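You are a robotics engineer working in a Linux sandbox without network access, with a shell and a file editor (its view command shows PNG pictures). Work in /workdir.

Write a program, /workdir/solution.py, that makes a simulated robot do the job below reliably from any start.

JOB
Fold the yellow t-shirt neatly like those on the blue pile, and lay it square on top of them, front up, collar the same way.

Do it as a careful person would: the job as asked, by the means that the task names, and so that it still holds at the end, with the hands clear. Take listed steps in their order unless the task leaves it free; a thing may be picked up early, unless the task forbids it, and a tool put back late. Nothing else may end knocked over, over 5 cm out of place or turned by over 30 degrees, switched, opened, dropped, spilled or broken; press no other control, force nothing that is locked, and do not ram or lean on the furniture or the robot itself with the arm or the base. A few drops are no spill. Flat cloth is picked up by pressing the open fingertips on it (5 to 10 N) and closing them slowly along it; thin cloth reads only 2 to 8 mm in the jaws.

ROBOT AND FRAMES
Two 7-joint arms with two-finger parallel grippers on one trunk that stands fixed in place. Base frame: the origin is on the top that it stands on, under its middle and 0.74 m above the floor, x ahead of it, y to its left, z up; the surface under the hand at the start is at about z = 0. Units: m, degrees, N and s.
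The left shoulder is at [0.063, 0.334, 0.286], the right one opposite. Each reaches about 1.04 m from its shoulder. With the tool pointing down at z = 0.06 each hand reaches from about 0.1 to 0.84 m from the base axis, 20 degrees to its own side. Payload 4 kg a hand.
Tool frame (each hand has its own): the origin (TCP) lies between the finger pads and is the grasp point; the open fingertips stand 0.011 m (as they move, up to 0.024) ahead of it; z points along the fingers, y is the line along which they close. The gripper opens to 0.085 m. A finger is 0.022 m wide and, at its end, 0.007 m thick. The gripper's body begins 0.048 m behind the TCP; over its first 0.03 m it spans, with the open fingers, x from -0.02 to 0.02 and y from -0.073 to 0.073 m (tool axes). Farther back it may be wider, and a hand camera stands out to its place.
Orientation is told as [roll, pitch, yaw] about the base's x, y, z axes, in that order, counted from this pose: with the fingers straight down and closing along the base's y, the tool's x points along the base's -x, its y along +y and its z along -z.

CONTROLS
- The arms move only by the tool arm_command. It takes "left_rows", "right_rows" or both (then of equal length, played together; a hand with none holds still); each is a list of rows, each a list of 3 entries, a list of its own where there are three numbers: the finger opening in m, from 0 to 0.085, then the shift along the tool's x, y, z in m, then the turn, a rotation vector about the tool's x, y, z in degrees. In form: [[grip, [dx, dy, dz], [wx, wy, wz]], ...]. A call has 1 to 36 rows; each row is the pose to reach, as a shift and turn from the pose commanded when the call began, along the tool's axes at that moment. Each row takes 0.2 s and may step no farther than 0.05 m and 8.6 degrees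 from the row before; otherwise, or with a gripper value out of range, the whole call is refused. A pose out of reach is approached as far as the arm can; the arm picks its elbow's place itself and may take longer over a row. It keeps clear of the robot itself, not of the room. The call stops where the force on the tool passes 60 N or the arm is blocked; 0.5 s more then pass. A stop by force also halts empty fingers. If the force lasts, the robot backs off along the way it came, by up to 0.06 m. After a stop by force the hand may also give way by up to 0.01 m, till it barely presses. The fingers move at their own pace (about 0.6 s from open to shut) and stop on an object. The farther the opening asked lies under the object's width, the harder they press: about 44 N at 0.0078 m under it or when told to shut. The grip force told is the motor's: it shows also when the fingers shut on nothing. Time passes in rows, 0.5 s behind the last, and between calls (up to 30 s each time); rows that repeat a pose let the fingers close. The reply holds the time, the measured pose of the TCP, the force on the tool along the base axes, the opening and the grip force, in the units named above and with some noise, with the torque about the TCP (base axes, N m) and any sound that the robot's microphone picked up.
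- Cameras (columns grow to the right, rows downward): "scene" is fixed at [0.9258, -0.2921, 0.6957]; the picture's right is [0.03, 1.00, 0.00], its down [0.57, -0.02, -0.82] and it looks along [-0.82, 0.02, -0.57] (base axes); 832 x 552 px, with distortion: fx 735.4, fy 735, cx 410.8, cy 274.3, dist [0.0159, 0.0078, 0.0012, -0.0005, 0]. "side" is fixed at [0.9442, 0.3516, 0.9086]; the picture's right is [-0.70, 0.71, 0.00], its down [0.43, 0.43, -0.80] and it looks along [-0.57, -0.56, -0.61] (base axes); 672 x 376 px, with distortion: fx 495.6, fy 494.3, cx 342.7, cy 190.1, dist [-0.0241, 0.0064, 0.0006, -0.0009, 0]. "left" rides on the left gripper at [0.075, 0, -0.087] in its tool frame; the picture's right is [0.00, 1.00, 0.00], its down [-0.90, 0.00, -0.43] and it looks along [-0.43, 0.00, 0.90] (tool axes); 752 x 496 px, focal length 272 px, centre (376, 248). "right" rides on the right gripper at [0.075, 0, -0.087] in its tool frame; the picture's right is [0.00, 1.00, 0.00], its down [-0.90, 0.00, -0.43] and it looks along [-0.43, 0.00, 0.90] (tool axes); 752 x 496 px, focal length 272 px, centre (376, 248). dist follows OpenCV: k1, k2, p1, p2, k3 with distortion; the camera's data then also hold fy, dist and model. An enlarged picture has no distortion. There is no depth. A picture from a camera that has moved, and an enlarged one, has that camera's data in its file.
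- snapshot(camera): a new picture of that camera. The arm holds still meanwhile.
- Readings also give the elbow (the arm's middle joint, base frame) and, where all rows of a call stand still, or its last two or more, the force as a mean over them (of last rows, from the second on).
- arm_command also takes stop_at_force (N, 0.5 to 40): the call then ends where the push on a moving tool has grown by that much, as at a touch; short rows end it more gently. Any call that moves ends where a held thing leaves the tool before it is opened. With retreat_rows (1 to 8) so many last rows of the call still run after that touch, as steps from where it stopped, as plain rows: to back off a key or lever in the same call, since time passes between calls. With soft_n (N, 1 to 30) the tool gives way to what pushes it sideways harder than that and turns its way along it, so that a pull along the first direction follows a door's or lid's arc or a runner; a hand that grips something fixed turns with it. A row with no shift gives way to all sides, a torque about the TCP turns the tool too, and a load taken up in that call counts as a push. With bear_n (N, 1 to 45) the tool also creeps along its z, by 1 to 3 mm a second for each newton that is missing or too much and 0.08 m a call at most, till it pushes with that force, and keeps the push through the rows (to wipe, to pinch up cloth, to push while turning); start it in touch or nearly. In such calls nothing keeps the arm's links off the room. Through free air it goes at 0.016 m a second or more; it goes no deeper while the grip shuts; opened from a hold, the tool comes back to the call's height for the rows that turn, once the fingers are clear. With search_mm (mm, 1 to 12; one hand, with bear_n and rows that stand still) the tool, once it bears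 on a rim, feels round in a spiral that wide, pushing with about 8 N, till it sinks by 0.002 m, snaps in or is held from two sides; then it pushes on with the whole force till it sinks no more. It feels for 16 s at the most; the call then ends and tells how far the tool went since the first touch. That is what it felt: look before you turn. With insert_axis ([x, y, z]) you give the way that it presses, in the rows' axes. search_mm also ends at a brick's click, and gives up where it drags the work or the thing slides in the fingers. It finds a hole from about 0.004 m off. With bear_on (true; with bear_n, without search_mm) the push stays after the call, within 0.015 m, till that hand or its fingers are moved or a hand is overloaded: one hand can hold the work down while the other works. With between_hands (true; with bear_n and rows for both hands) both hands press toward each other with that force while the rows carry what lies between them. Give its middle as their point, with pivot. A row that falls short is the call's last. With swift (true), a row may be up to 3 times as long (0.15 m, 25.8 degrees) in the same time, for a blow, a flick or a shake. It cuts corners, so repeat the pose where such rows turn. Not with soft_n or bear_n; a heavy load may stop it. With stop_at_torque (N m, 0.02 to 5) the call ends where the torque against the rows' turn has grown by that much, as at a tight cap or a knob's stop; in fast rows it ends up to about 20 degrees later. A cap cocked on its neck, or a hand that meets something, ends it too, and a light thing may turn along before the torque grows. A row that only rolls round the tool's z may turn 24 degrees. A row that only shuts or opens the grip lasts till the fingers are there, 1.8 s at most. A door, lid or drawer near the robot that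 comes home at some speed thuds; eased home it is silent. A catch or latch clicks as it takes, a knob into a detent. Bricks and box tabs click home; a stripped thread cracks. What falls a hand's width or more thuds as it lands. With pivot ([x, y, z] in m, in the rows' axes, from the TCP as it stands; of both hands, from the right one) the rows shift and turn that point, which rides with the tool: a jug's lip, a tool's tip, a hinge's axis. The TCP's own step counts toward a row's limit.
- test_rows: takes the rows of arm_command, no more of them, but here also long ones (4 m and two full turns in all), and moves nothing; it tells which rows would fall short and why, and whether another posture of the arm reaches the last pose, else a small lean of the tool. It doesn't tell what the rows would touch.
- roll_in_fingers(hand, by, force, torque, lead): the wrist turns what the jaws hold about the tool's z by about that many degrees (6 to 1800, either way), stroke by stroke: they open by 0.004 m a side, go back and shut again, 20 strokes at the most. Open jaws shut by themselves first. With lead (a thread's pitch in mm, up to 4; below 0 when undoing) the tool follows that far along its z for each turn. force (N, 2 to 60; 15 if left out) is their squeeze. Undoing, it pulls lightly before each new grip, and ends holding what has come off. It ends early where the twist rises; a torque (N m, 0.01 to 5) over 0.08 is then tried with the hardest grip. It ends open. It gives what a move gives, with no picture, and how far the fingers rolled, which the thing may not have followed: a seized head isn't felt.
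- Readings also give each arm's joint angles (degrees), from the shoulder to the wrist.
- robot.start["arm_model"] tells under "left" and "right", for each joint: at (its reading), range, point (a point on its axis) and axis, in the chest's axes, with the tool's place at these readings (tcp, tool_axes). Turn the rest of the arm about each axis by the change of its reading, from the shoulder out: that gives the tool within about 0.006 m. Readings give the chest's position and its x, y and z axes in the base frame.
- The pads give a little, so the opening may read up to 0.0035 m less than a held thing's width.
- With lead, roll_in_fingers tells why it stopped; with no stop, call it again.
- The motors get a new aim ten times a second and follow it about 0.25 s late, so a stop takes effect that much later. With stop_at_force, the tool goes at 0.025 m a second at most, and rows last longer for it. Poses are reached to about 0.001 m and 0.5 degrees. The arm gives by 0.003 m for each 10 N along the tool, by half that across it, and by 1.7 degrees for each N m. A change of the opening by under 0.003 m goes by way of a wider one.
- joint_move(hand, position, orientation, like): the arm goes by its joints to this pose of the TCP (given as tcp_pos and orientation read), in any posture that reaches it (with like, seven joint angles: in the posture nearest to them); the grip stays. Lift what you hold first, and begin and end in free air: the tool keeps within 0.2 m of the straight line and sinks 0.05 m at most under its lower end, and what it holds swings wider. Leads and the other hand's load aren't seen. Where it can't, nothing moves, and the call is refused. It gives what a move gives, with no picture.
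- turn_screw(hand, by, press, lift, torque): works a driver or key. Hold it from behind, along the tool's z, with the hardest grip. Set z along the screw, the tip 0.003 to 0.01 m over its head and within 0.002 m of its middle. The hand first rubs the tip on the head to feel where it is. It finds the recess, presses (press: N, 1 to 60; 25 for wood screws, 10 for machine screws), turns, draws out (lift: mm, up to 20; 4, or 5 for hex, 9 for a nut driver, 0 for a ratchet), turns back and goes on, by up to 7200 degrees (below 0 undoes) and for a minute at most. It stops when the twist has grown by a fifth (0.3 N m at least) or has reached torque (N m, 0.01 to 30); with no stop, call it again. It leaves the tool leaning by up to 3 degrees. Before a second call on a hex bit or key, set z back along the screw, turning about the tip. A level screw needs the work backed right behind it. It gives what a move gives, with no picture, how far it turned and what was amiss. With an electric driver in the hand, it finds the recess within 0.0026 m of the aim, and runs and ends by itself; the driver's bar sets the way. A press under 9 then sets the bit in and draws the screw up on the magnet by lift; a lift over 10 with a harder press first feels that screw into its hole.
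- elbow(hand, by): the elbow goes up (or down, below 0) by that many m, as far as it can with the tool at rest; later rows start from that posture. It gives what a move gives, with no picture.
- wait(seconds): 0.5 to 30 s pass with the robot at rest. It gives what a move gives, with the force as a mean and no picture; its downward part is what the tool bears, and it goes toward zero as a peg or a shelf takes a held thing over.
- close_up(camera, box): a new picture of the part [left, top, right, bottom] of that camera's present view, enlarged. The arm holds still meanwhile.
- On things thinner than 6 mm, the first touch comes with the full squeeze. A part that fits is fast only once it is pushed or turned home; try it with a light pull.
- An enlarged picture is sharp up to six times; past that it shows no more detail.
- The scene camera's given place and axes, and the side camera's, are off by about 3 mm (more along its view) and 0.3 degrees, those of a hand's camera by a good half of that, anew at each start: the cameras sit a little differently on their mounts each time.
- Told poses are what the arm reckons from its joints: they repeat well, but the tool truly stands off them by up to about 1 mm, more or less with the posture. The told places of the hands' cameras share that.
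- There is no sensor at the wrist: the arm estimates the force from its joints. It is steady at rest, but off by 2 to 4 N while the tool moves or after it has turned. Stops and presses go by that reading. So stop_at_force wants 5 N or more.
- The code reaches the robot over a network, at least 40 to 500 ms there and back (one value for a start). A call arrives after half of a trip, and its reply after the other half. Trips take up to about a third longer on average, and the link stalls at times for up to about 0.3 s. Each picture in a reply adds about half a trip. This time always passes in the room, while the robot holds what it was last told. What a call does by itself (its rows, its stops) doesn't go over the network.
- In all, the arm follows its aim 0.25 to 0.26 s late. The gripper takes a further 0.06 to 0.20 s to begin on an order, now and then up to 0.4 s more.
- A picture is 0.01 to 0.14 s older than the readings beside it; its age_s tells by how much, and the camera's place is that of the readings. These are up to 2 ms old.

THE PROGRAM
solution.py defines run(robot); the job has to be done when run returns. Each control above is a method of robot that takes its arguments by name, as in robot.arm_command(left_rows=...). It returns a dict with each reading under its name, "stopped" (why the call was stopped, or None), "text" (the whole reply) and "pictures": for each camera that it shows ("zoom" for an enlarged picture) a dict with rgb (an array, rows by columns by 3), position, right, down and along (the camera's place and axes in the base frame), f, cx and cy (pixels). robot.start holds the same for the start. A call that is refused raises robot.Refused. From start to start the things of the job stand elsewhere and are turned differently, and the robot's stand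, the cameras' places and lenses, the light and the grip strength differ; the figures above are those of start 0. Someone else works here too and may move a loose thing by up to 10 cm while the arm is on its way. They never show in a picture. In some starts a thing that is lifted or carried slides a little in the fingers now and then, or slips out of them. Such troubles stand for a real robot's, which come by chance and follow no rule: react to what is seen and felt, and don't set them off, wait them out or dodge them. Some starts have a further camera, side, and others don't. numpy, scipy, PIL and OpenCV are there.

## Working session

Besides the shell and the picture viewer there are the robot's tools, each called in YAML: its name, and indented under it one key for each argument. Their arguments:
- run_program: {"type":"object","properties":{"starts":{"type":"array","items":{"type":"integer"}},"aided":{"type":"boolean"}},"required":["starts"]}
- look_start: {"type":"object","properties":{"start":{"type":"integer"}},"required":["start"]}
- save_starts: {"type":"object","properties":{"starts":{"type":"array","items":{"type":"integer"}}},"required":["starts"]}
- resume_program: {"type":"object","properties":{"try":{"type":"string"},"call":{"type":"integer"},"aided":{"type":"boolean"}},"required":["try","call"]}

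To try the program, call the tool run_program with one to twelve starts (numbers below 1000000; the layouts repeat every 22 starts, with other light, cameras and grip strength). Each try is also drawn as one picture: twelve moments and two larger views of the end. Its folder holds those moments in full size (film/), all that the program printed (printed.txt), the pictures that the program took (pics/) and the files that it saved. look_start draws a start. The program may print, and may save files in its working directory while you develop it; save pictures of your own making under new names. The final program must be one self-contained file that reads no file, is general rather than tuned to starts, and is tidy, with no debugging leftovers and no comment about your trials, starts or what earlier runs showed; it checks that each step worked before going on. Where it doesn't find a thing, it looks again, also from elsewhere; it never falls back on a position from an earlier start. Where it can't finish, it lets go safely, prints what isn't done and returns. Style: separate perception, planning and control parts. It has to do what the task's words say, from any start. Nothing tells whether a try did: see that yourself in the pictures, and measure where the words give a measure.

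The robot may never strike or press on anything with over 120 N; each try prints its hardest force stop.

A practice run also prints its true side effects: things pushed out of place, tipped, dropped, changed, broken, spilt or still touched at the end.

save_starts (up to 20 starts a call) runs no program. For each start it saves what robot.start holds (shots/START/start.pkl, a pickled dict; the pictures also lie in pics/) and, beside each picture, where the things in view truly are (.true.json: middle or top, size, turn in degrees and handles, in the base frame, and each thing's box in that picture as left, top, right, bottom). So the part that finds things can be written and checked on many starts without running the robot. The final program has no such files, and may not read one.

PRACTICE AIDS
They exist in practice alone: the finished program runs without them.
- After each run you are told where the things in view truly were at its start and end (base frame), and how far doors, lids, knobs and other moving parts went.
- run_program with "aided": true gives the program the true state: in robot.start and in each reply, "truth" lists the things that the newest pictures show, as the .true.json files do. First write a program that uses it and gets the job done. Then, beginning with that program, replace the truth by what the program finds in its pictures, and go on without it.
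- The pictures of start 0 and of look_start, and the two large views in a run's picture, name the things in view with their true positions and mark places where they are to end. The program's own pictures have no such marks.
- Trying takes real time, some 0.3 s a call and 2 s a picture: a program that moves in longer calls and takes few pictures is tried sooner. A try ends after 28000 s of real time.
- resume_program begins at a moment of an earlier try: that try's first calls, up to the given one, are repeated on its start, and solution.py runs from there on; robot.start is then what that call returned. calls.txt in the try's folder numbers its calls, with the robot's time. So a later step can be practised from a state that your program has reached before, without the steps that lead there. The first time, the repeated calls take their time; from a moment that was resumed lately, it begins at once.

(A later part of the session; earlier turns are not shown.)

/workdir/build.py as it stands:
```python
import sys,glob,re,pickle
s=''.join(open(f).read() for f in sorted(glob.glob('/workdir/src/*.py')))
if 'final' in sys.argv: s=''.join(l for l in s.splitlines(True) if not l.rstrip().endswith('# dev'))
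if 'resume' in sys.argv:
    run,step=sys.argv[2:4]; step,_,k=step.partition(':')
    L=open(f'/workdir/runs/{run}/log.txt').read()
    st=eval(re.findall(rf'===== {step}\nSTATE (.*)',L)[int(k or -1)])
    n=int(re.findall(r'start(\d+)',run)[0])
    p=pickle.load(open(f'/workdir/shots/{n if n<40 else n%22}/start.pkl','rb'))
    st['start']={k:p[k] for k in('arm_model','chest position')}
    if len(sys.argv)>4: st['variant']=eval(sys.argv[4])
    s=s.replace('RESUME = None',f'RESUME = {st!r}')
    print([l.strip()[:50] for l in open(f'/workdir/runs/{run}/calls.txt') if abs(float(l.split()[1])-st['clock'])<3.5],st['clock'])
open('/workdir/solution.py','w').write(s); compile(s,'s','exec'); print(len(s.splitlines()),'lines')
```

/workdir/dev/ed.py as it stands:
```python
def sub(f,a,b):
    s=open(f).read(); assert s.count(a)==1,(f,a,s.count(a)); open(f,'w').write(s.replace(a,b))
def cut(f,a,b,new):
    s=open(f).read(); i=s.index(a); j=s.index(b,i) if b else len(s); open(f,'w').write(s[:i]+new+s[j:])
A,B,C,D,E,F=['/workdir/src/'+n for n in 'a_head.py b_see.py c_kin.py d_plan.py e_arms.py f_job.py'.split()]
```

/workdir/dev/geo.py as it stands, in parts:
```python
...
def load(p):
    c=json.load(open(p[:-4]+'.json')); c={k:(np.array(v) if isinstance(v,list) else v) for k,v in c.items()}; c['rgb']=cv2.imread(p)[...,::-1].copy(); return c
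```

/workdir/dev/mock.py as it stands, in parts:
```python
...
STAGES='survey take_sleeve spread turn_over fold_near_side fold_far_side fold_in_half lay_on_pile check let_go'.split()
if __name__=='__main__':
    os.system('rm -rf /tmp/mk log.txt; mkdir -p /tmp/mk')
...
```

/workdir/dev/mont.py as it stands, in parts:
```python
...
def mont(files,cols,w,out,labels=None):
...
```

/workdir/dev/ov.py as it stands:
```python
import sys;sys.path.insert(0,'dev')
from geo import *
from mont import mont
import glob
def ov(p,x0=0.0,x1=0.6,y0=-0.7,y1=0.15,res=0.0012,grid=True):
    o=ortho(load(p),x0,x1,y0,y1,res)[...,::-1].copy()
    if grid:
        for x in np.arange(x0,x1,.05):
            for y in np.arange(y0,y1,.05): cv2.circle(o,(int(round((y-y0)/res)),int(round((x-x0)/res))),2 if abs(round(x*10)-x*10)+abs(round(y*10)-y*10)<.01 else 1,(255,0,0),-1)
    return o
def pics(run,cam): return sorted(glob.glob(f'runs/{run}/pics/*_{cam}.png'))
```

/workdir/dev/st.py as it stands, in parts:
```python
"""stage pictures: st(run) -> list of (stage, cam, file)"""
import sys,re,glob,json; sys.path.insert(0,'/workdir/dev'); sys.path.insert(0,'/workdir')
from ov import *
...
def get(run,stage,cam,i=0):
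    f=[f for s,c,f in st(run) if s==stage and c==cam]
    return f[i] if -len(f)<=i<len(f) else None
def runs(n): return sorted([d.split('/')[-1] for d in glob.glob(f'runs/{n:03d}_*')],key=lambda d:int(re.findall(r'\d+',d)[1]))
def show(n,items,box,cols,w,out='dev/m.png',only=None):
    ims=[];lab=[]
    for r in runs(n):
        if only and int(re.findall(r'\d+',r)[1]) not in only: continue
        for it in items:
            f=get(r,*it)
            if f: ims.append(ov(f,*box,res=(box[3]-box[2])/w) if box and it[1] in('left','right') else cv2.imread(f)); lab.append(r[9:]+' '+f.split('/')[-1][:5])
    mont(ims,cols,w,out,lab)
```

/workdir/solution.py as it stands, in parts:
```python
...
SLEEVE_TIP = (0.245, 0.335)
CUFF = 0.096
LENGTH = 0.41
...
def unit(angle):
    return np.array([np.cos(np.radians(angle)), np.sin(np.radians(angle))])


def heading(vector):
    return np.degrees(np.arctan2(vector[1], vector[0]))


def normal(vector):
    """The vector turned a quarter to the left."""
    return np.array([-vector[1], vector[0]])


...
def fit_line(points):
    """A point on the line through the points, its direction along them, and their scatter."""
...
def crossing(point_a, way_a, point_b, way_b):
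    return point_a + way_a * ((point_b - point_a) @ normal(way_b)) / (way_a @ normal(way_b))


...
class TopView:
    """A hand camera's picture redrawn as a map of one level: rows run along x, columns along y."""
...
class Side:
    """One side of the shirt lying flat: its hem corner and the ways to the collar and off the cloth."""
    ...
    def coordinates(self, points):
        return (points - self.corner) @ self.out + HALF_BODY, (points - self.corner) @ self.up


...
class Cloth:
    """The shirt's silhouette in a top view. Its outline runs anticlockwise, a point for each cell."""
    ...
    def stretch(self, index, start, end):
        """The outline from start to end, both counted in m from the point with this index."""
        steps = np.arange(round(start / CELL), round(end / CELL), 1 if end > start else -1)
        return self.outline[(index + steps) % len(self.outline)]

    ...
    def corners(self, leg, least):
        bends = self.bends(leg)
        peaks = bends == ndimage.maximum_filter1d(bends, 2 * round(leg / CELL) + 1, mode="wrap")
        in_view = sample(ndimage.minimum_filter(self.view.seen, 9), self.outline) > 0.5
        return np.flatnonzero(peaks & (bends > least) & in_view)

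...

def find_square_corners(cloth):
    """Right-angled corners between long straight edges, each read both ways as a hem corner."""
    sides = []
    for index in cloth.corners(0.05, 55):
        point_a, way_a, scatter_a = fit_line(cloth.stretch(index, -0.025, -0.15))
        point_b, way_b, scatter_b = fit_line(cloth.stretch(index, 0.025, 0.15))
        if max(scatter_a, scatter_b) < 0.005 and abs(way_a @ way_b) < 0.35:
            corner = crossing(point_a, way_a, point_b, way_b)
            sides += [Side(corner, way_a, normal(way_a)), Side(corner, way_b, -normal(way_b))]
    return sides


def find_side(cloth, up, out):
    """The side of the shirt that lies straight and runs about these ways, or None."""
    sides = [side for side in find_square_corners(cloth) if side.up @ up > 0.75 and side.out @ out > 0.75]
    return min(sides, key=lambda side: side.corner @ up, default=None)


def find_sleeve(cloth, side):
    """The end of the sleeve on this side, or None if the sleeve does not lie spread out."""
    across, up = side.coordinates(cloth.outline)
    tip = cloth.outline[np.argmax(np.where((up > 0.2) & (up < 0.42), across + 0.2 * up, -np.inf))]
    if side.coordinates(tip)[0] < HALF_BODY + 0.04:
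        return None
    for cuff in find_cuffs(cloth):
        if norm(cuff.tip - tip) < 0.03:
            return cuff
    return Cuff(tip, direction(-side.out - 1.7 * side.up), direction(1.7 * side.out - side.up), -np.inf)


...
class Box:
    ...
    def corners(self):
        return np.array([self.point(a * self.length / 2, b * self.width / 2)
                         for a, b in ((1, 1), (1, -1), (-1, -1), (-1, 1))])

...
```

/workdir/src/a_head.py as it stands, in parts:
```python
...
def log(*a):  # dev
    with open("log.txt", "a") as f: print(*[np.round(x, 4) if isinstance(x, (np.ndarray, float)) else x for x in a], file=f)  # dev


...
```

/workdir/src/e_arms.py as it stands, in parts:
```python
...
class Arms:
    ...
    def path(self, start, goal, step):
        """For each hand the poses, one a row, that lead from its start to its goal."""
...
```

```bash
cd /workdir; cat > dev/tr.py <<'EOF'
import sys; sys.path.insert(0,'/workdir/dev')
from st import *
def both(l,r,box=(0.1,0.56,-0.56,0.02),split=-0.29):
    a,b=ov(l,*box,res=.002,grid=False),ov(r,*box,res=.002,grid=False); k=int((split-box[2])/.002); a[:,:k]=b[:,:k]; return a
if __name__=='__main__':
  T=[]
  for r in runs(int(sys.argv[1])):
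    for i,v in enumerate(re.findall(r'TRIAL (.*)',open(f'runs/{r}/log.txt').read())):
        if get(r,'trial','right',i): T.append((eval(v),r[9:]+'.%d'%i,both(get(r,'trial','left',i),get(r,'trial','right',i))))
  T.sort(key=lambda t:t[:2])
  mont([t[2] for t in T],7,260,'dev/m.png',[t[1]+' '+' '.join(map(str,t[0])).replace('0.','.') for t in T])
EOF
python3 dev/tr.py 11; python3 -c "
import sys; sys.path.insert(0,'dev')
from st import *
show(11,[('spread','left',0)],(0.1,0.56,-0.5,0.13),6,300,'dev/m2.png')"
```

```text
(no output)
```

View /workdir/dev/m.png

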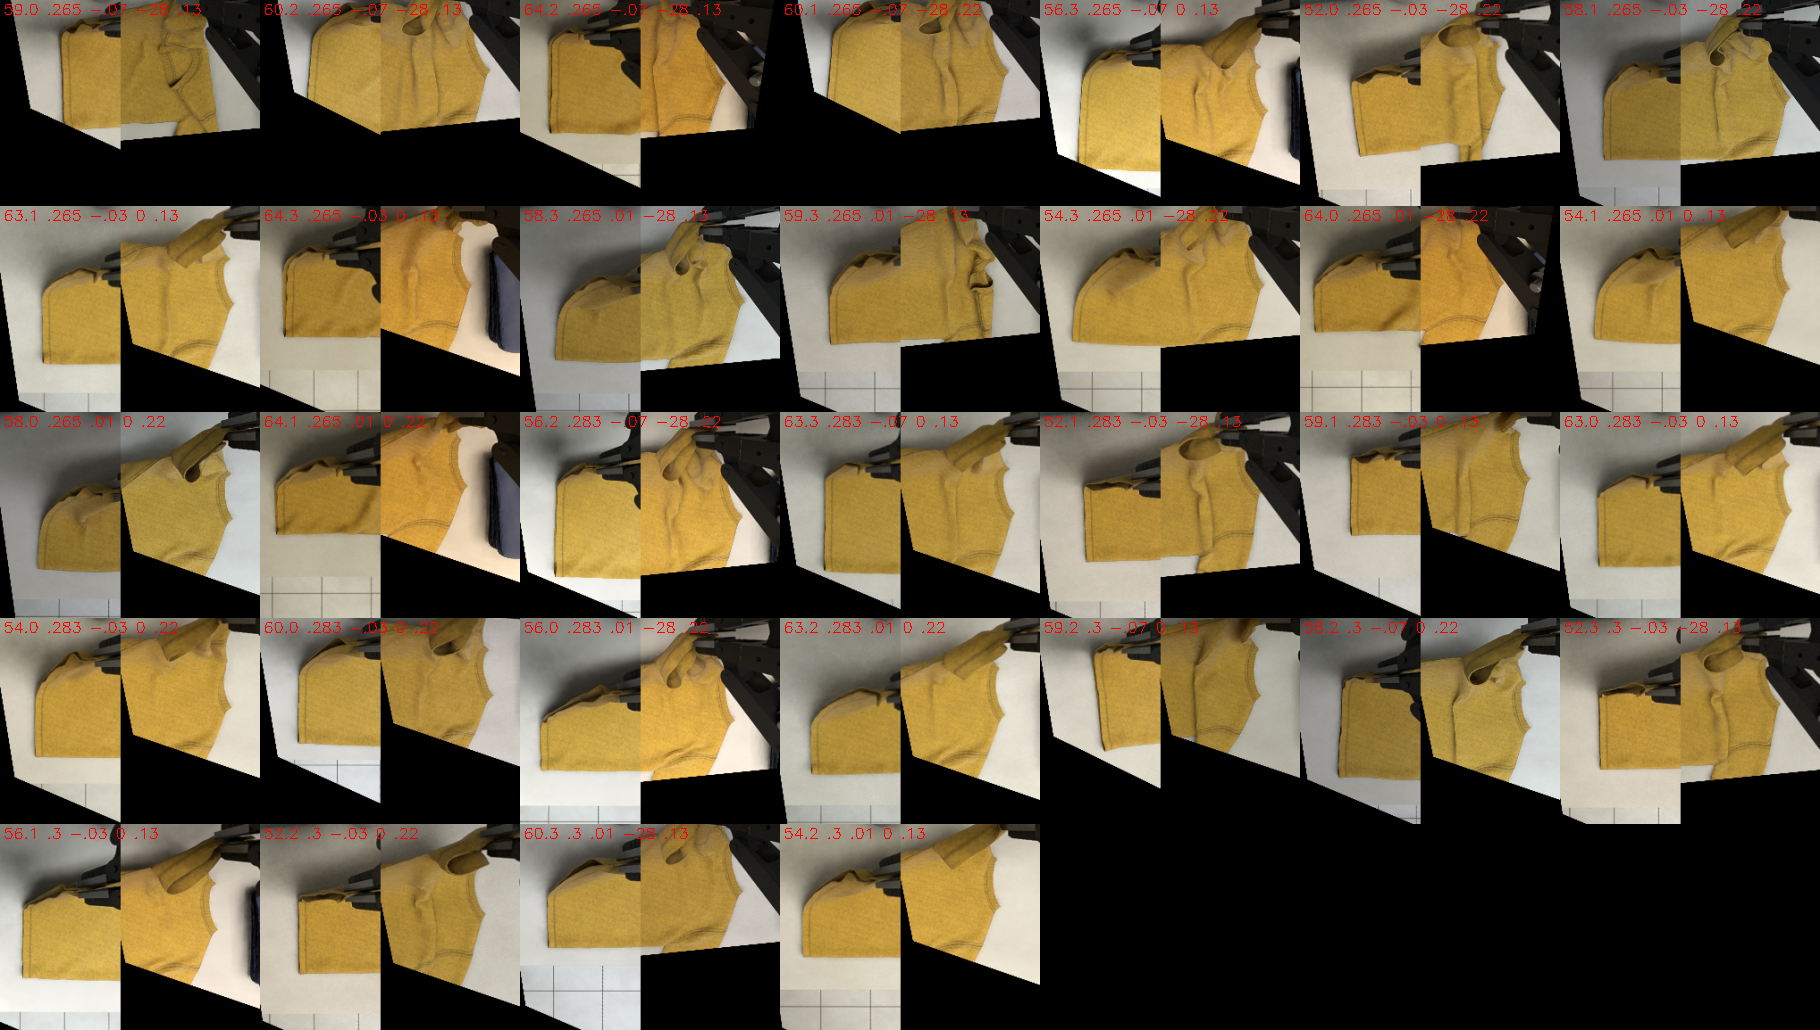

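View /workdir/dev/m2.png

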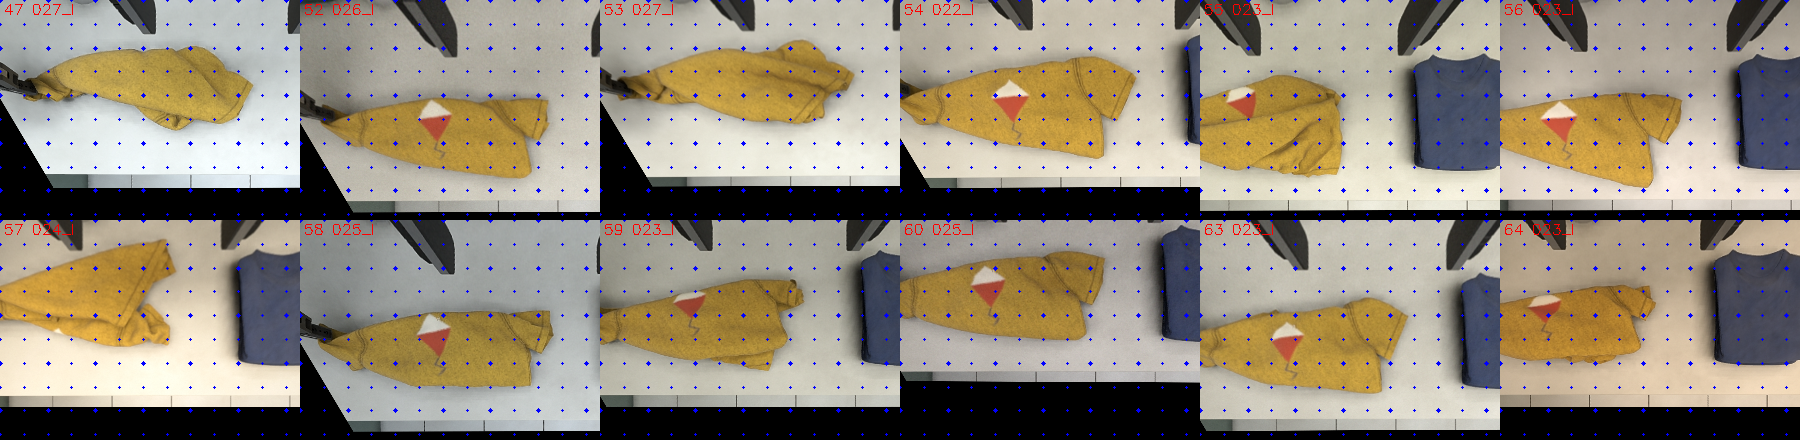

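```bash
cd /workdir; for r in runs/011_*; do echo ${r:14} $(grep -m1 "^pinch" $r/log.txt | grep -oE "out=[-0-9]+|yaw=[-0-9]+") $(grep "^far cuff" $r/log.txt | grep -oE "score=.{5}"); done
python3 - <<'EOF'
import sys; sys.path.insert(0,'/workdir/dev')
from ed import *
cut(B,'def find_square_corners','def find_sleeve','''def find_side(cloth, up):
    """The side that runs from a hem corner about this way with the cloth to its left, or None."""
    sides = []
    for index in cloth.corners(0.03, 55):
        hem_point, hem_way, _ = fit_line(cloth.stretch(index, -0.012, -0.045))
        point, way, scatter = fit_line(cloth.stretch(index, 0.02, 0.13))
        if scatter < 0.004 and way @ up > 0.85 and abs(way @ hem_way) < 0.5:
            sides.append(Side(crossing(point, way, hem_point, hem_way), way, -normal(way)))
    return min(sides, key=lambda side: side.corner @ up, default=None)


def find_collar_point(cloth, side):
    """Where the shoulder on this side meets the collar."""
    across, up = side.coordinates(cloth.outline)
    return cloth.outline[np.argmax(np.where(np.abs(across - COLLAR_POINT[0] - 0.02) < 0.065, up, -np.inf))]


''')
sub(A,'CUFF = 0.096','COLLAR_POINT = (0.052, 0.422)\nCUFF = 0.096')
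EOF
python3 build.py; cat > dev/t.py <<'EOF'
import sys; sys.path.insert(0,'/workdir/dev')
from st import *
import solution as S
for r in runs(11):
    L=open(f'runs/{r}/log.txt').read()
    E=np.median(eval(re.findall(r'edge (\[.*?\])',L)[0]))
    for i,v in enumerate(re.findall(r'TRIAL (.*)',L)):
        v=eval(v)
        if v[2]: continue
        c=[S.Cloth(S.TopView({**load(get(r,'trial',h,i)),'shut':True}),E) for h in S.HANDS]
        side=S.find_side(c[1],S.unit(90))
        if not side: print(r,i,v,None); continue
        p=S.find_collar_point(c[0],side)
        t=eval(re.findall(r'PIC trial right\n    truth (.*)',L)[i]); oc=np.array(t['own_corners'])
        print(r[9:],i,v,'corner',side.corner-oc[0,:2],'x-E %.3f'%(side.corner[0]-E),'head %.0f'%S.heading(side.up),'collar',np.array(side.coordinates(p)),'d %.3f'%np.linalg.norm(p-side.corner),'tip',np.array(side.coordinates(oc[3,:2])))
EOF
python3 dev/t.py
```

```text
47 out=-37 yaw=52 score=-inf)
52 out=-67 yaw=202 score=-0.12
53 out=-34 yaw=55 score=-2.03
54 out=-70 yaw=199 score=0.642
55 out=-63 yaw=206 score=-inf)
56 out=-48 yaw=221 score=0.197
57 out=-31 yaw=58 score=-inf)
58 out=-62 yaw=207 score=-0.06
59 out=-49 yaw=220 score=-inf)
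60 out=-50 yaw=219 score=0.526
63 out=-72 yaw=197 score=0.693
64 out=-66 yaw=203 score=-inf)
1173 lines
52 2 (0.3, -0.03, 0, 0.22) corner [0.002 0.002] x-E -0.090 head 90 collar [0.03  0.412] d 0.432 tip [0.237 0.335]
54 0 (0.283, -0.03, 0, 0.22) corner [-0.002 -0.   ] x-E -0.064 head 89 collar [0.039 0.429] d 0.446 tip [0.234 0.338]
54 1 (0.265, 0.01, 0, 0.13) corner [0.001 0.003] x-E -0.074 head 86 collar [0.016 0.418] d 0.442 tip [0.22  0.345]
54 2 (0.3, 0.01, 0, 0.13) corner [-0.     0.002] x-E -0.075 head 90 collar [0.047 0.432] d 0.447 tip [0.244 0.338]
56 1 (0.3, -0.03, 0, 0.13) corner [0.001 0.002] x-E -0.078 head 88 collar [0.04  0.426] d 0.443 tip [0.239 0.337]
011_start56 3 (0.265, -0.07, 0, 0.13) None
58 0 (0.265, 0.01, 0, 0.22) corner [-0.     0.004] x-E -0.071 head 87 collar [0.027 0.422] d 0.442 tip [0.227 0.339]
58 2 (0.3, -0.07, 0, 0.22) corner [-0.003  0.   ] x-E -0.073 head 86 collar [0.027 0.416] d 0.437 tip [0.227 0.343]
59 1 (0.283, -0.03, 0, 0.13) corner [ 0.002 -0.001] x-E -0.099 head 90 collar [0.038 0.396] d 0.414 tip [0.245 0.322]
59 2 (0.3, -0.07, 0, 0.13) corner [ 0.001 -0.001] x-E -0.080 head 97 collar [0.084 0.36 ] d 0.368 tip [0.254 0.219]
60 0 (0.283, -0.03, 0, 0.22) corner [-0.003 -0.001] x-E -0.041 head 88 collar [0.037 0.425] d 0.442 tip [0.211 0.335]
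63 0 (0.283, -0.03, 0, 0.13) corner [0.001 0.004] x-E -0.077 head 90 collar [0.035 0.426] d 0.443 tip [0.237 0.331]
63 1 (0.265, -0.03, 0, 0.13) corner [0.003 0.005] x-E -0.069 head 90 collar [0.026 0.42 ] d 0.441 tip [0.232 0.336]
63 2 (0.283, 0.01, 0, 0.22) corner [0.004 0.004] x-E -0.070 head 92 collar [0.041 0.431] d 0.447 tip [0.242 0.334]
63 3 (0.283, -0.07, 0, 0.13) corner [0.004 0.005] x-E -0.066 head 88 collar [0.019 0.416] d 0.439 tip [0.229 0.342]
64 1 (0.265, 0.01, 0, 0.22) corner [0.001 0.003] x-E -0.098 head 91 collar [0.063 0.422] d 0.434 tip [0.259 0.318]
64 3 (0.265, -0.03, 0, 0.13) corner [0.001 0.   ] x-E -0.081 head 89 collar [0.039 0.411] d 0.429 tip [0.247 0.331]
```

```bash
cd /workdir; ls; wc -l src/*.py; cat build.py; cat dev/ed.py; cat src/a_head.py
```

```text
build.py
dev
log.txt
pics
runs
shots
solution.py
src
start0
   74 src/a_head.py
  391 src/b_see.py
  117 src/c_kin.py
  203 src/d_plan.py
  109 src/e_arms.py
  279 src/f_job.py
 1173 total
import sys,glob,re,pickle
s=''.join(open(f).read() for f in sorted(glob.glob('/workdir/src/*.py')))
if 'final' in sys.argv: s=''.join(l for l in s.splitlines(True) if not l.rstrip().endswith('# dev'))
if 'resume' in sys.argv:
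    run,step=sys.argv[2:4]; step,_,k=step.partition(':')
    L=open(f'/workdir/runs/{run}/log.txt').read()
    st=eval(re.findall(rf'===== {step}\nSTATE (.*)',L)[int(k or -1)])
    n=int(re.findall(r'start(\d+)',run)[0])
    p=pickle.load(open(f'/workdir/shots/{n if n<40 else n%22}/start.pkl','rb'))
    st['start']={k:p[k] for k in('arm_model','chest position')}
    if len(sys.argv)>4: st['variant']=eval(sys.argv[4])
    s=s.replace('RESUME = None',f'RESUME = {st!r}')
    print([l.strip()[:50] for l in open(f'/workdir/runs/{run}/calls.txt') if abs(float(l.split()[1])-st['clock'])<3.5],st['clock'])
open('/workdir/solution.py','w').write(s); compile(s,'s','exec'); print(len(s.splitlines()),'lines')
def sub(f,a,b):
    s=open(f).read(); assert s.count(a)==1,(f,a,s.count(a)); open(f,'w').write(s.replace(a,b))
def cut(f,a,b,new):
    s=open(f).read(); i=s.index(a); j=s.index(b,i) if b else len(s); open(f,'w').write(s[:i]+new+s[j:])
A,B,C,D,E,F=['/workdir/src/'+n for n in 'a_head.py b_see.py c_kin.py d_plan.py e_arms.py f_job.py'.split()]
"""Fold the yellow t-shirt like those on the blue pile and lay it on top of them."""
from contextlib import suppress
from dataclasses import dataclass, replace
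import time, pickle, traceback  # dev

import cv2
import numpy as np
from numpy.linalg import norm
from scipy import ndimage
from scipy.optimize import least_squares
from scipy.spatial.transform import Rotation

LEFT, RIGHT = HANDS = ("left", "right")

# The cut of the shirt in m, across from its middle line and up from its hem.
HALF_BODY = 0.16
ARMPIT_UP = 0.245
SLEEVE_TIP = (0.245, 0.335)
COLLAR_POINT = (0.052, 0.422)
CUFF = 0.096
LENGTH = 0.41
T0 = time.time(); np.set_printoptions(precision=3, suppress=True, legacy='1.25')  # dev
STAGE = [""]  # dev
RESUME = None  # dev
def log(*a):  # dev
    with open("log.txt", "a") as f: print(*[np.round(x, 4) if isinstance(x, (np.ndarray, float)) else x for x in a], file=f)  # dev


# ---------------------------------------------------------------------------
# Geometry
# ---------------------------------------------------------------------------

def unit(angle):
    return np.array([np.cos(np.radians(angle)), np.sin(np.radians(angle))])


def heading(vector):
    return np.degrees(np.arctan2(vector[1], vector[0]))


def normal(vector):
    """The vector turned a quarter to the left."""
    return np.array([-vector[1], vector[0]])


def direction(vector):
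    return vector / max(norm(vector), 1e-9)


def at(xy, z):
    return np.array([xy[0], xy[1], z], float)


def nearest_turn(angle, to, period=360.0):
    return to + (angle - to + period / 2) % period - period / 2


def angle_between(a, b):
    return np.degrees(np.arccos(np.clip((np.trace(a.T @ b) - 1) / 2, -1, 1)))


def fit_line(points):
    """A point on the line through the points, its direction along them, and their scatter."""
    fit = cv2.fitLine(np.float32(points * 1000), cv2.DIST_HUBER, 0, 0.01, 0.001).ravel().astype(float)
    way, point = fit[:2], fit[2:] / 1000
    if way @ (points[-1] - points[0]) < 0:
        way = -way
    return point, way, np.sqrt(np.mean(((points - point) @ normal(way)) ** 2))


def crossing(point_a, way_a, point_b, way_b):
    return point_a + way_a * ((point_b - point_a) @ normal(way_b)) / (way_a @ normal(way_b))
```

```bash
cd /workdir; cat src/b_see.py
```

```text
# ---------------------------------------------------------------------------
# Perception: pictures and the map of the table
# ---------------------------------------------------------------------------

CELL = 0.002
MAP_ORIGIN = np.array([-0.06, -1.0])
MAP_SHAPE = (440, 850)
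CLOTH_LEVEL = 0.004
OPEN_FINGERS = np.array([[0, 496], [0, 440], [90, 365], [165, 355], [245, 274], [507, 274], [587, 355],
                         [662, 365], [752, 440], [752, 496]])
SHUT_FINGERS = np.array([[60, 496], [290, 345], [333, 335], [345, 262], [407, 262], [419, 335], [462, 345], [692, 496]])


def project(picture, points):
    """Pixels of base-frame points in a hand camera's picture."""
    offset = points - picture["position"]
    depth = np.maximum(offset @ picture["along"], 1e-3)
    return np.stack([picture["f"] * (offset @ picture["right"]) / depth + picture["cx"] - 0.5,
                     picture["f"] * (offset @ picture["down"]) / depth + picture["cy"] - 0.5], -1)


def unproject(picture, pixels, z):
    """Where the rays of these pixels meet the level z."""
    slopes = (pixels + 0.5 - [picture["cx"], picture["cy"]]) / picture["f"]
    rays = slopes @ np.array([picture["right"], picture["down"]]) + picture["along"]
    eye = np.asarray(picture["position"])
    return eye[:2] + rays[:, :2] * ((z - eye[2]) / np.minimum(rays[:, 2:], -1e-3))


def map_points(z):
    rows, columns = np.indices(MAP_SHAPE, np.float32)
    return np.dstack([MAP_ORIGIN[0] + CELL * rows, MAP_ORIGIN[1] + CELL * columns, np.full(MAP_SHAPE, z)])


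def clear_of_fingers(picture):
    fingers = SHUT_FINGERS if picture.get("shut") else OPEN_FINGERS
    return cv2.fillPoly(np.ones(picture["rgb"].shape[:2], np.uint8), [fingers], 0)


def balanced(picture):
    """The picture's colours relative to the pale table and floor."""
    rgb = cv2.GaussianBlur(np.float32(picture["rgb"]), (0, 0), 0.7) + 4
    sample = rgb[::4, ::4].reshape(-1, 3)
    pale = sample[(sample.min(1) > 0.62 * sample.max(1)) & (sample.min(1) > 70)]
    return rgb / (np.median(pale, axis=0) if len(pale) > 100 else 180)


def yellowness(rgb):
    return (rgb[..., 0] - rgb[..., 2]) / (rgb[..., 0] + 0.1)


def blueness(rgb):
    return (rgb[..., 2] - np.maximum(rgb[..., 0], rgb[..., 1])) / (rgb[..., 2] + 0.03)


def largest_patch(mask):
    """The largest connected part of a mask with its holes filled, and that part's border."""
    mask = cv2.morphologyEx(np.uint8(mask), cv2.MORPH_OPEN, np.ones((3, 3), np.uint8))
    borders = cv2.findContours(mask, cv2.RETR_EXTERNAL, cv2.CHAIN_APPROX_NONE)[0]
    if not borders:
        return mask > 0, np.zeros((0, 2), int)
    border = max(borders, key=cv2.contourArea)
    return cv2.drawContours(np.zeros_like(mask), [border], 0, 1, -1) > 0, border[:, 0]


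class TopView:
    """A hand camera's picture redrawn as a map of one level: rows run along x, columns along y."""

    def __init__(self, picture, level=CLOTH_LEVEL):
        self.level = level
        pixels = np.float32(project(picture, map_points(level)))
        self.seen = cv2.remap(clear_of_fingers(picture), pixels, None, cv2.INTER_NEAREST) > 0
        self.rgb = cv2.remap(np.float32(balanced(picture)), pixels, None, cv2.INTER_LINEAR,
                             borderMode=cv2.BORDER_REPLICATE)
        self.yellow = self.seen & (yellowness(self.rgb) > 0.33)
        self.red = self.yellow & (self.rgb[..., 1] < 0.5 * self.rgb[..., 0])


def sample(image, points):
    """Values of a map at base-frame points."""
    cells = (np.asarray(points) - MAP_ORIGIN) / CELL
    return ndimage.map_coordinates(image, np.moveaxis(cells, -1, 0), output=np.float32, order=1)


def patch_points(origin, way_a, span_a, way_b, span_b, pitch=0.004):
    a, b = np.meshgrid(np.arange(*span_a, pitch), np.arange(*span_b, pitch), indexing="ij")
    return origin + a[..., None] * way_a + b[..., None] * way_b


def find_table_edge(picture):
    """The x of the table's front edge: the nearest long break in its plain top. None if there is none."""
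    view = TopView(picture, 0.0)
    plain = view.seen & (view.rgb.min(2) > 0.45) & (np.abs(yellowness(view.rgb)) < 0.2)
    plain = ndimage.binary_erosion(ndimage.binary_closing(plain, iterations=3), iterations=6)
    smooth = cv2.blur(np.log(view.rgb), (25, 2))
    change = np.abs(np.roll(smooth, -2, 0) - np.roll(smooth, 1, 0)).max(2)
    width = plain.sum(1)
    share = ((change > 0.022) & plain).sum(1) / np.maximum(width, 120)
    strength = (np.minimum(change, 0.2) * plain).sum(1) / np.maximum(width, 120)
    x = MAP_ORIGIN[0] + CELL * np.arange(MAP_SHAPE[0])
    rows = np.flatnonzero((share > 0.35) & (x > 0.3))
    if not len(rows):
        return None
    return x[rows[0] + np.argmax(strength[rows[0]:rows[0] + 4])]


# ---------------------------------------------------------------------------
# Perception: the shirt
# ---------------------------------------------------------------------------

@dataclass
class Side:
    """One side of the shirt lying flat: its hem corner and the ways to the collar and off the cloth."""
    corner: np.ndarray
    up: np.ndarray
    out: np.ndarray

    def point(self, across, up):
        return self.corner + (across - HALF_BODY) * self.out + up * self.up

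    def coordinates(self, points):
        return (points - self.corner) @ self.out + HALF_BODY, (points - self.corner) @ self.up


@dataclass
class Cuff:
    """The end of a sleeve: its outer corner, the way along it from there, and the way off the cloth."""
    tip: np.ndarray
    along: np.ndarray
    out: np.ndarray
    score: float


class Cloth:
    """The shirt's silhouette in a top view. Its outline runs anticlockwise, a point for each cell."""

    def __init__(self, view, table_edge):
        self.view = view
        on_table = MAP_ORIGIN[0] + CELL * np.arange(MAP_SHAPE[0]) < table_edge + 0.06
        self.mask, border = largest_patch(view.yellow & on_table[:, None])
        self.area = self.mask.sum() * CELL ** 2
        self.found = self.area > 0.004
        if not self.found:
            return
        self.centre = MAP_ORIGIN + CELL * np.argwhere(self.mask).mean(0)
        self.whole = (ndimage.binary_dilation(self.mask, iterations=2) & ~view.seen).sum() < 15
        self.print_shows = (view.red & self.mask).sum() * CELL ** 2 > 2e-4
        points = MAP_ORIGIN + CELL * ndimage.gaussian_filter1d(border[:, ::-1] * 1.0, 1.0, axis=0, mode="wrap")
        if cv2.contourArea(np.float32(points), True) < 0:
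            points = points[::-1]
        run = np.r_[0, np.cumsum(norm(np.diff(points, axis=0), axis=1))]
        self.outline = np.column_stack([np.interp(np.arange(0, run[-1], CELL), run, part) for part in points.T])

    def stretch(self, index, start, end):
        """The outline from start to end, both counted in m from the point with this index."""
        steps = np.arange(round(start / CELL), round(end / CELL), 1 if end > start else -1)
        return self.outline[(index + steps) % len(self.outline)]

    def bends(self, leg):
        """How sharply the outline turns at each point, in degrees; corners count up, notches down."""
        count = round(leg / CELL)
        before = self.outline - np.roll(self.outline, count, 0)
        after = np.roll(self.outline, -count, 0) - self.outline
        return nearest_turn(heading(after.T) - heading(before.T), 0)

    def corners(self, leg, least):
        bends = self.bends(leg)
        peaks = bends == ndimage.maximum_filter1d(bends, 2 * round(leg / CELL) + 1, mode="wrap")
        in_view = sample(ndimage.minimum_filter(self.view.seen, 9), self.outline) > 0.5
        return np.flatnonzero(peaks & (bends > least) & in_view)

    def cover(self, origin, way_a, span_a, way_b, span_b):
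        """The share of a rectangle that the cloth covers."""
        return sample(self.mask, patch_points(origin, way_a, span_a, way_b, span_b)).mean()

    def farthest_from(self, point):
        return self.outline[np.argmax(norm(self.outline - point, axis=1))]

    def rim(self, start, way):
        """Where the cloth ends on the way from a point inside it."""
        points = start + np.arange(0, 0.5, 0.001)[:, None] * way
        return points[np.argmax(sample(self.mask, points) < 0.5)]

    def unmoved_at(self, point, view):
        """Whether a newer view shows the cloth round this point where it was."""
        points = patch_points(point, unit(0), (-0.05, 0.05), unit(90), (-0.05, 0.05))
        both = np.minimum(sample(self.view.seen, points), sample(view.seen, points)) > 0.5
        changed = np.abs(sample(self.view.yellow, points) - sample(view.yellow, points)) > 0.5
        log("    changed", float((changed & both).sum() / max(both.sum(), 1)), "seen", float(both.mean()))  # dev
        return (changed & both).sum() <= 0.2 * both.sum()


def stitch_contrast(cloth, start, end, out):
    """How clearly a dark line of stitches runs just inside this edge of the cloth."""
    points = patch_points(start, -out, (0.002, 0.028), direction(end - start), (0.012, norm(end - start) - 0.012), 0.001)
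    shade = np.log(sample(cloth.view.rgb[..., 0], points))
    dips = np.minimum(shade[:-8], shade[8:]) - shade[4:-4]
    return np.median(ndimage.maximum_filter1d(ndimage.uniform_filter1d(dips, 12, axis=1), 3, axis=0), axis=1).max()


def find_cuffs(cloth):
    """Sleeve ends on the outline, the clearest first: short hemmed edges between two corners."""
    corners, bends = cloth.corners(0.016, 45), cloth.bends(0.016)
    cuffs = []
    for first, second in zip(corners, np.roll(corners, -1)):
        a, b = cloth.outline[first], cloth.outline[second]
        run = (second - first) % len(cloth.outline) * CELL
        if not 0.7 * CUFF < norm(b - a) < 1.25 * CUFF or run > 1.2 * norm(b - a):
            continue
        _, way, scatter = fit_line(cloth.stretch(first, 0.008, run - 0.008))
        out = -normal(way)
        score = (min(stitch_contrast(cloth, a, b, out), 0.1) / 0.1 - scatter / 0.005
                 - abs(norm(b - a) - CUFF) / 0.05 - max(0, 75 - min(bends[first], bends[second])) / 40)
        # A sleeve's upper edge is longer than its lower one, so the tip is the corner farther from a notch.
        notches = np.flatnonzero(bends < -30)
        before = ((first - notches) % len(bends)).min(initial=len(bends))
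        after = ((notches - second) % len(bends)).min(initial=len(bends))
        cuffs.append(Cuff(a, way, out, score) if before > after else Cuff(b, -way, out, score))
    return sorted(cuffs, key=lambda cuff: -cuff.score)


def find_far_cuff(cloth, held):
    """The sleeve end of a shirt that has been drawn out by its other sleeve."""
    tip = cloth.farthest_from(held)
    pull = direction(tip - held)
    for cuff in find_cuffs(cloth):
        if cuff.out @ pull > 0.6 and norm(cuff.tip + CUFF / 2 * cuff.along - tip) < 0.065:
            return cuff
    along = normal(pull) * np.sign((cloth.centre - tip) @ normal(pull))
    return Cuff(tip, along, pull, -np.inf)


def find_hem(cloth, out):
    """The two corners of a hem that lies straight and faces about this way, anticlockwise, or None."""
    corners = cloth.corners(0.04, 55)
    for first, second in zip(corners, np.roll(corners, -1)):
        run = (second - first) % len(cloth.outline) * CELL
        if abs(run - 2 * HALF_BODY) > 0.07:
            continue
        _, way, scatter = fit_line(cloth.stretch(first, 0.015, run - 0.015))
        if scatter < 0.012 and -normal(way) @ out > 0.6:
            return [Side(sharp_corner(cloth, first), normal(way), -way), Side(sharp_corner(cloth, second), normal(way), way)]
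    return None


def sharp_corner(cloth, index):
    """Where the two edges that meet near this point of the outline would cross."""
    before, after = fit_line(cloth.stretch(index, -0.012, -0.06)), fit_line(cloth.stretch(index, 0.012, 0.06))
    return crossing(*before[:2], *after[:2]) if abs(before[1] @ after[1]) < 0.7 else cloth.outline[index]


def find_side(cloth, up):
    """The side that runs from a hem corner about this way with the cloth to its left, or None."""
    sides = []
    for index in cloth.corners(0.03, 55):
        hem_point, hem_way, _ = fit_line(cloth.stretch(index, -0.012, -0.045))
        point, way, scatter = fit_line(cloth.stretch(index, 0.02, 0.13))
        if scatter < 0.004 and way @ up > 0.85 and abs(way @ hem_way) < 0.5:
            sides.append(Side(crossing(point, way, hem_point, hem_way), way, -normal(way)))
    return min(sides, key=lambda side: side.corner @ up, default=None)


def find_collar_point(cloth, side):
    """Where the shoulder on this side meets the collar."""
    across, up = side.coordinates(cloth.outline)
    return cloth.outline[np.argmax(np.where(np.abs(across - COLLAR_POINT[0] - 0.02) < 0.065, up, -np.inf))]


def find_sleeve(cloth, side):
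    """The end of the sleeve on this side, or None if the sleeve does not lie spread out."""
    across, up = side.coordinates(cloth.outline)
    tip = cloth.outline[np.argmax(np.where((up > 0.2) & (up < 0.42), across + 0.2 * up, -np.inf))]
    if side.coordinates(tip)[0] < HALF_BODY + 0.04:
        return None
    for cuff in find_cuffs(cloth):
        if norm(cuff.tip - tip) < 0.03:
            return cuff
    return Cuff(tip, direction(-side.out - 1.7 * side.up), direction(1.7 * side.out - side.up), -np.inf)


# ---------------------------------------------------------------------------
# Perception: folded shirts
# ---------------------------------------------------------------------------

RIM_DROP = 0.01  # A folded shirt's rounded rim lies this far under its top.


@dataclass
class Box:
    """A folded shirt or a pile of them; up points to the collar."""
    centre: np.ndarray
    up: np.ndarray
    length: float
    width: float
    height: float = 0.0

    def point(self, up, left):
        return self.centre + up * self.up + left * normal(self.up)

    def corners(self):
        return np.array([self.point(a * self.length / 2, b * self.width / 2)
                         for a, b in ((1, 1), (1, -1), (-1, -1), (-1, 1))])

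    def beyond(self, points):
        """How far the points reach past the upper, lower, left and right edge."""
        ways = np.array([self.up, -self.up, normal(self.up), -normal(self.up)])
        return ((points - self.centre) @ ways.T).max(0) - np.repeat([self.length, self.width], 2) / 2


def pile_border(picture):
    """The pixels round the blue pile, or None unless all of it shows."""
    inner = ndimage.binary_erosion(clear_of_fingers(picture), iterations=2)
    blue = ndimage.binary_erosion(blueness(balanced(picture)) > 0.17)
    best, best_area = None, 0.02
    for border in cv2.findContours(np.uint8(ndimage.binary_dilation(blue, iterations=3)),
                                   cv2.RETR_EXTERNAL, cv2.CHAIN_APPROX_NONE)[0]:
        pixels = border[:, 0]
        ground = np.float32(unproject(picture, pixels, 0.0))
        area = cv2.contourArea(ground)
        if (best_area < area < 0.15 and area > 0.75 * np.prod(cv2.minAreaRect(ground)[1])
                and inner[pixels[:, 1], pixels[:, 0]].all()):
            best, best_area = pixels, area
    return best


def bounding_box(points, up):
    """The rectangle round the points whose up is nearest to the given way."""
    angle = cv2.minAreaRect(np.float32(points * 1000))[2]
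    up = unit(nearest_turn(angle, heading(up), 90))
    axes = np.array([up, normal(up)])
    low, high = (points @ axes.T).min(0), (points @ axes.T).max(0)
    return Box((low + high) / 2 @ axes, up, *(high - low))


def fitted_box(cloth, up):
    """The rectangle that the cloth's edges follow, leaving out what sticks out."""
    box = bounding_box(cloth.outline, up)
    shares = np.linspace(-0.4, 0.4, 17)
    for _ in range(2):
        left = normal(box.up)
        sides = [np.array([cloth.rim(box.point(share * box.length, 0), way) for share in shares]) for way in (left, -left)]
        ends = [np.array([cloth.rim(box.point(0, share * box.width), way) for share in shares]) for way in (box.up, -box.up)]
        up = direction(fit_line(sides[0])[1] + fit_line(sides[1])[1])
        top, bottom = np.median(ends @ up, axis=1)
        high, low = np.median(sides @ normal(up), axis=1)
        box = Box((top + bottom) / 2 * up + (high + low) / 2 * normal(up), up, top - bottom, high - low)
    return box


def collar_notch(points, box):
    """How far the outline falls back between the collar's two points at the box's upper end."""
    up, left = (points - box.centre) @ box.up, (points - box.centre) @ normal(box.up)

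    def reach(low, high):
        return up[(left > low) & (left < high)].max(initial=0.0)

    return (reach(0.03, 0.075) + reach(-0.075, -0.03)) / 2 - reach(-0.012, 0.012)


def find_pile(picture, height):
    """The top of the pile in a picture taken from about above it, or None."""
    border = pile_border(picture)
    if border is None:
        return None
    points = unproject(picture, border, height - RIM_DROP)
    box = max((bounding_box(points, unit(angle)) for angle in (0, 90, 180, 270)),
              key=lambda option: (option.length > option.width, collar_notch(points, option)))
    return replace(box, height=height)


def measure_pile(pictures):
    """The block that best fits the pile's silhouettes in pictures from different places, or None."""
    shown = [(picture, border) for picture in pictures if (border := pile_border(picture)) is not None]
    if len(shown) < 2:
        return None
    guess = find_pile(shown[-1][0], 0.04)
    ways = np.array([guess.up, -guess.up, normal(guess.up), -normal(guess.up)]).T

    def block(values):
        return Box(values[:2], guess.up, *values[2:])

    def misfit(values):
        box = block(values)
        corners = np.array([at(corner, z) for corner in box.corners() for z in (0.0, box.height - RIM_DROP)])
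        return np.concatenate([(unproject(picture, project(picture, corners), 0.0) @ ways).max(0)
                               - (unproject(picture, border, 0.0) @ ways).max(0) for picture, border in shown])

    start = np.r_[guess.centre, guess.length, guess.width, guess.height]
    return block(least_squares(misfit, start, loss="soft_l1", f_scale=0.003, x_scale=0.01).x)
```

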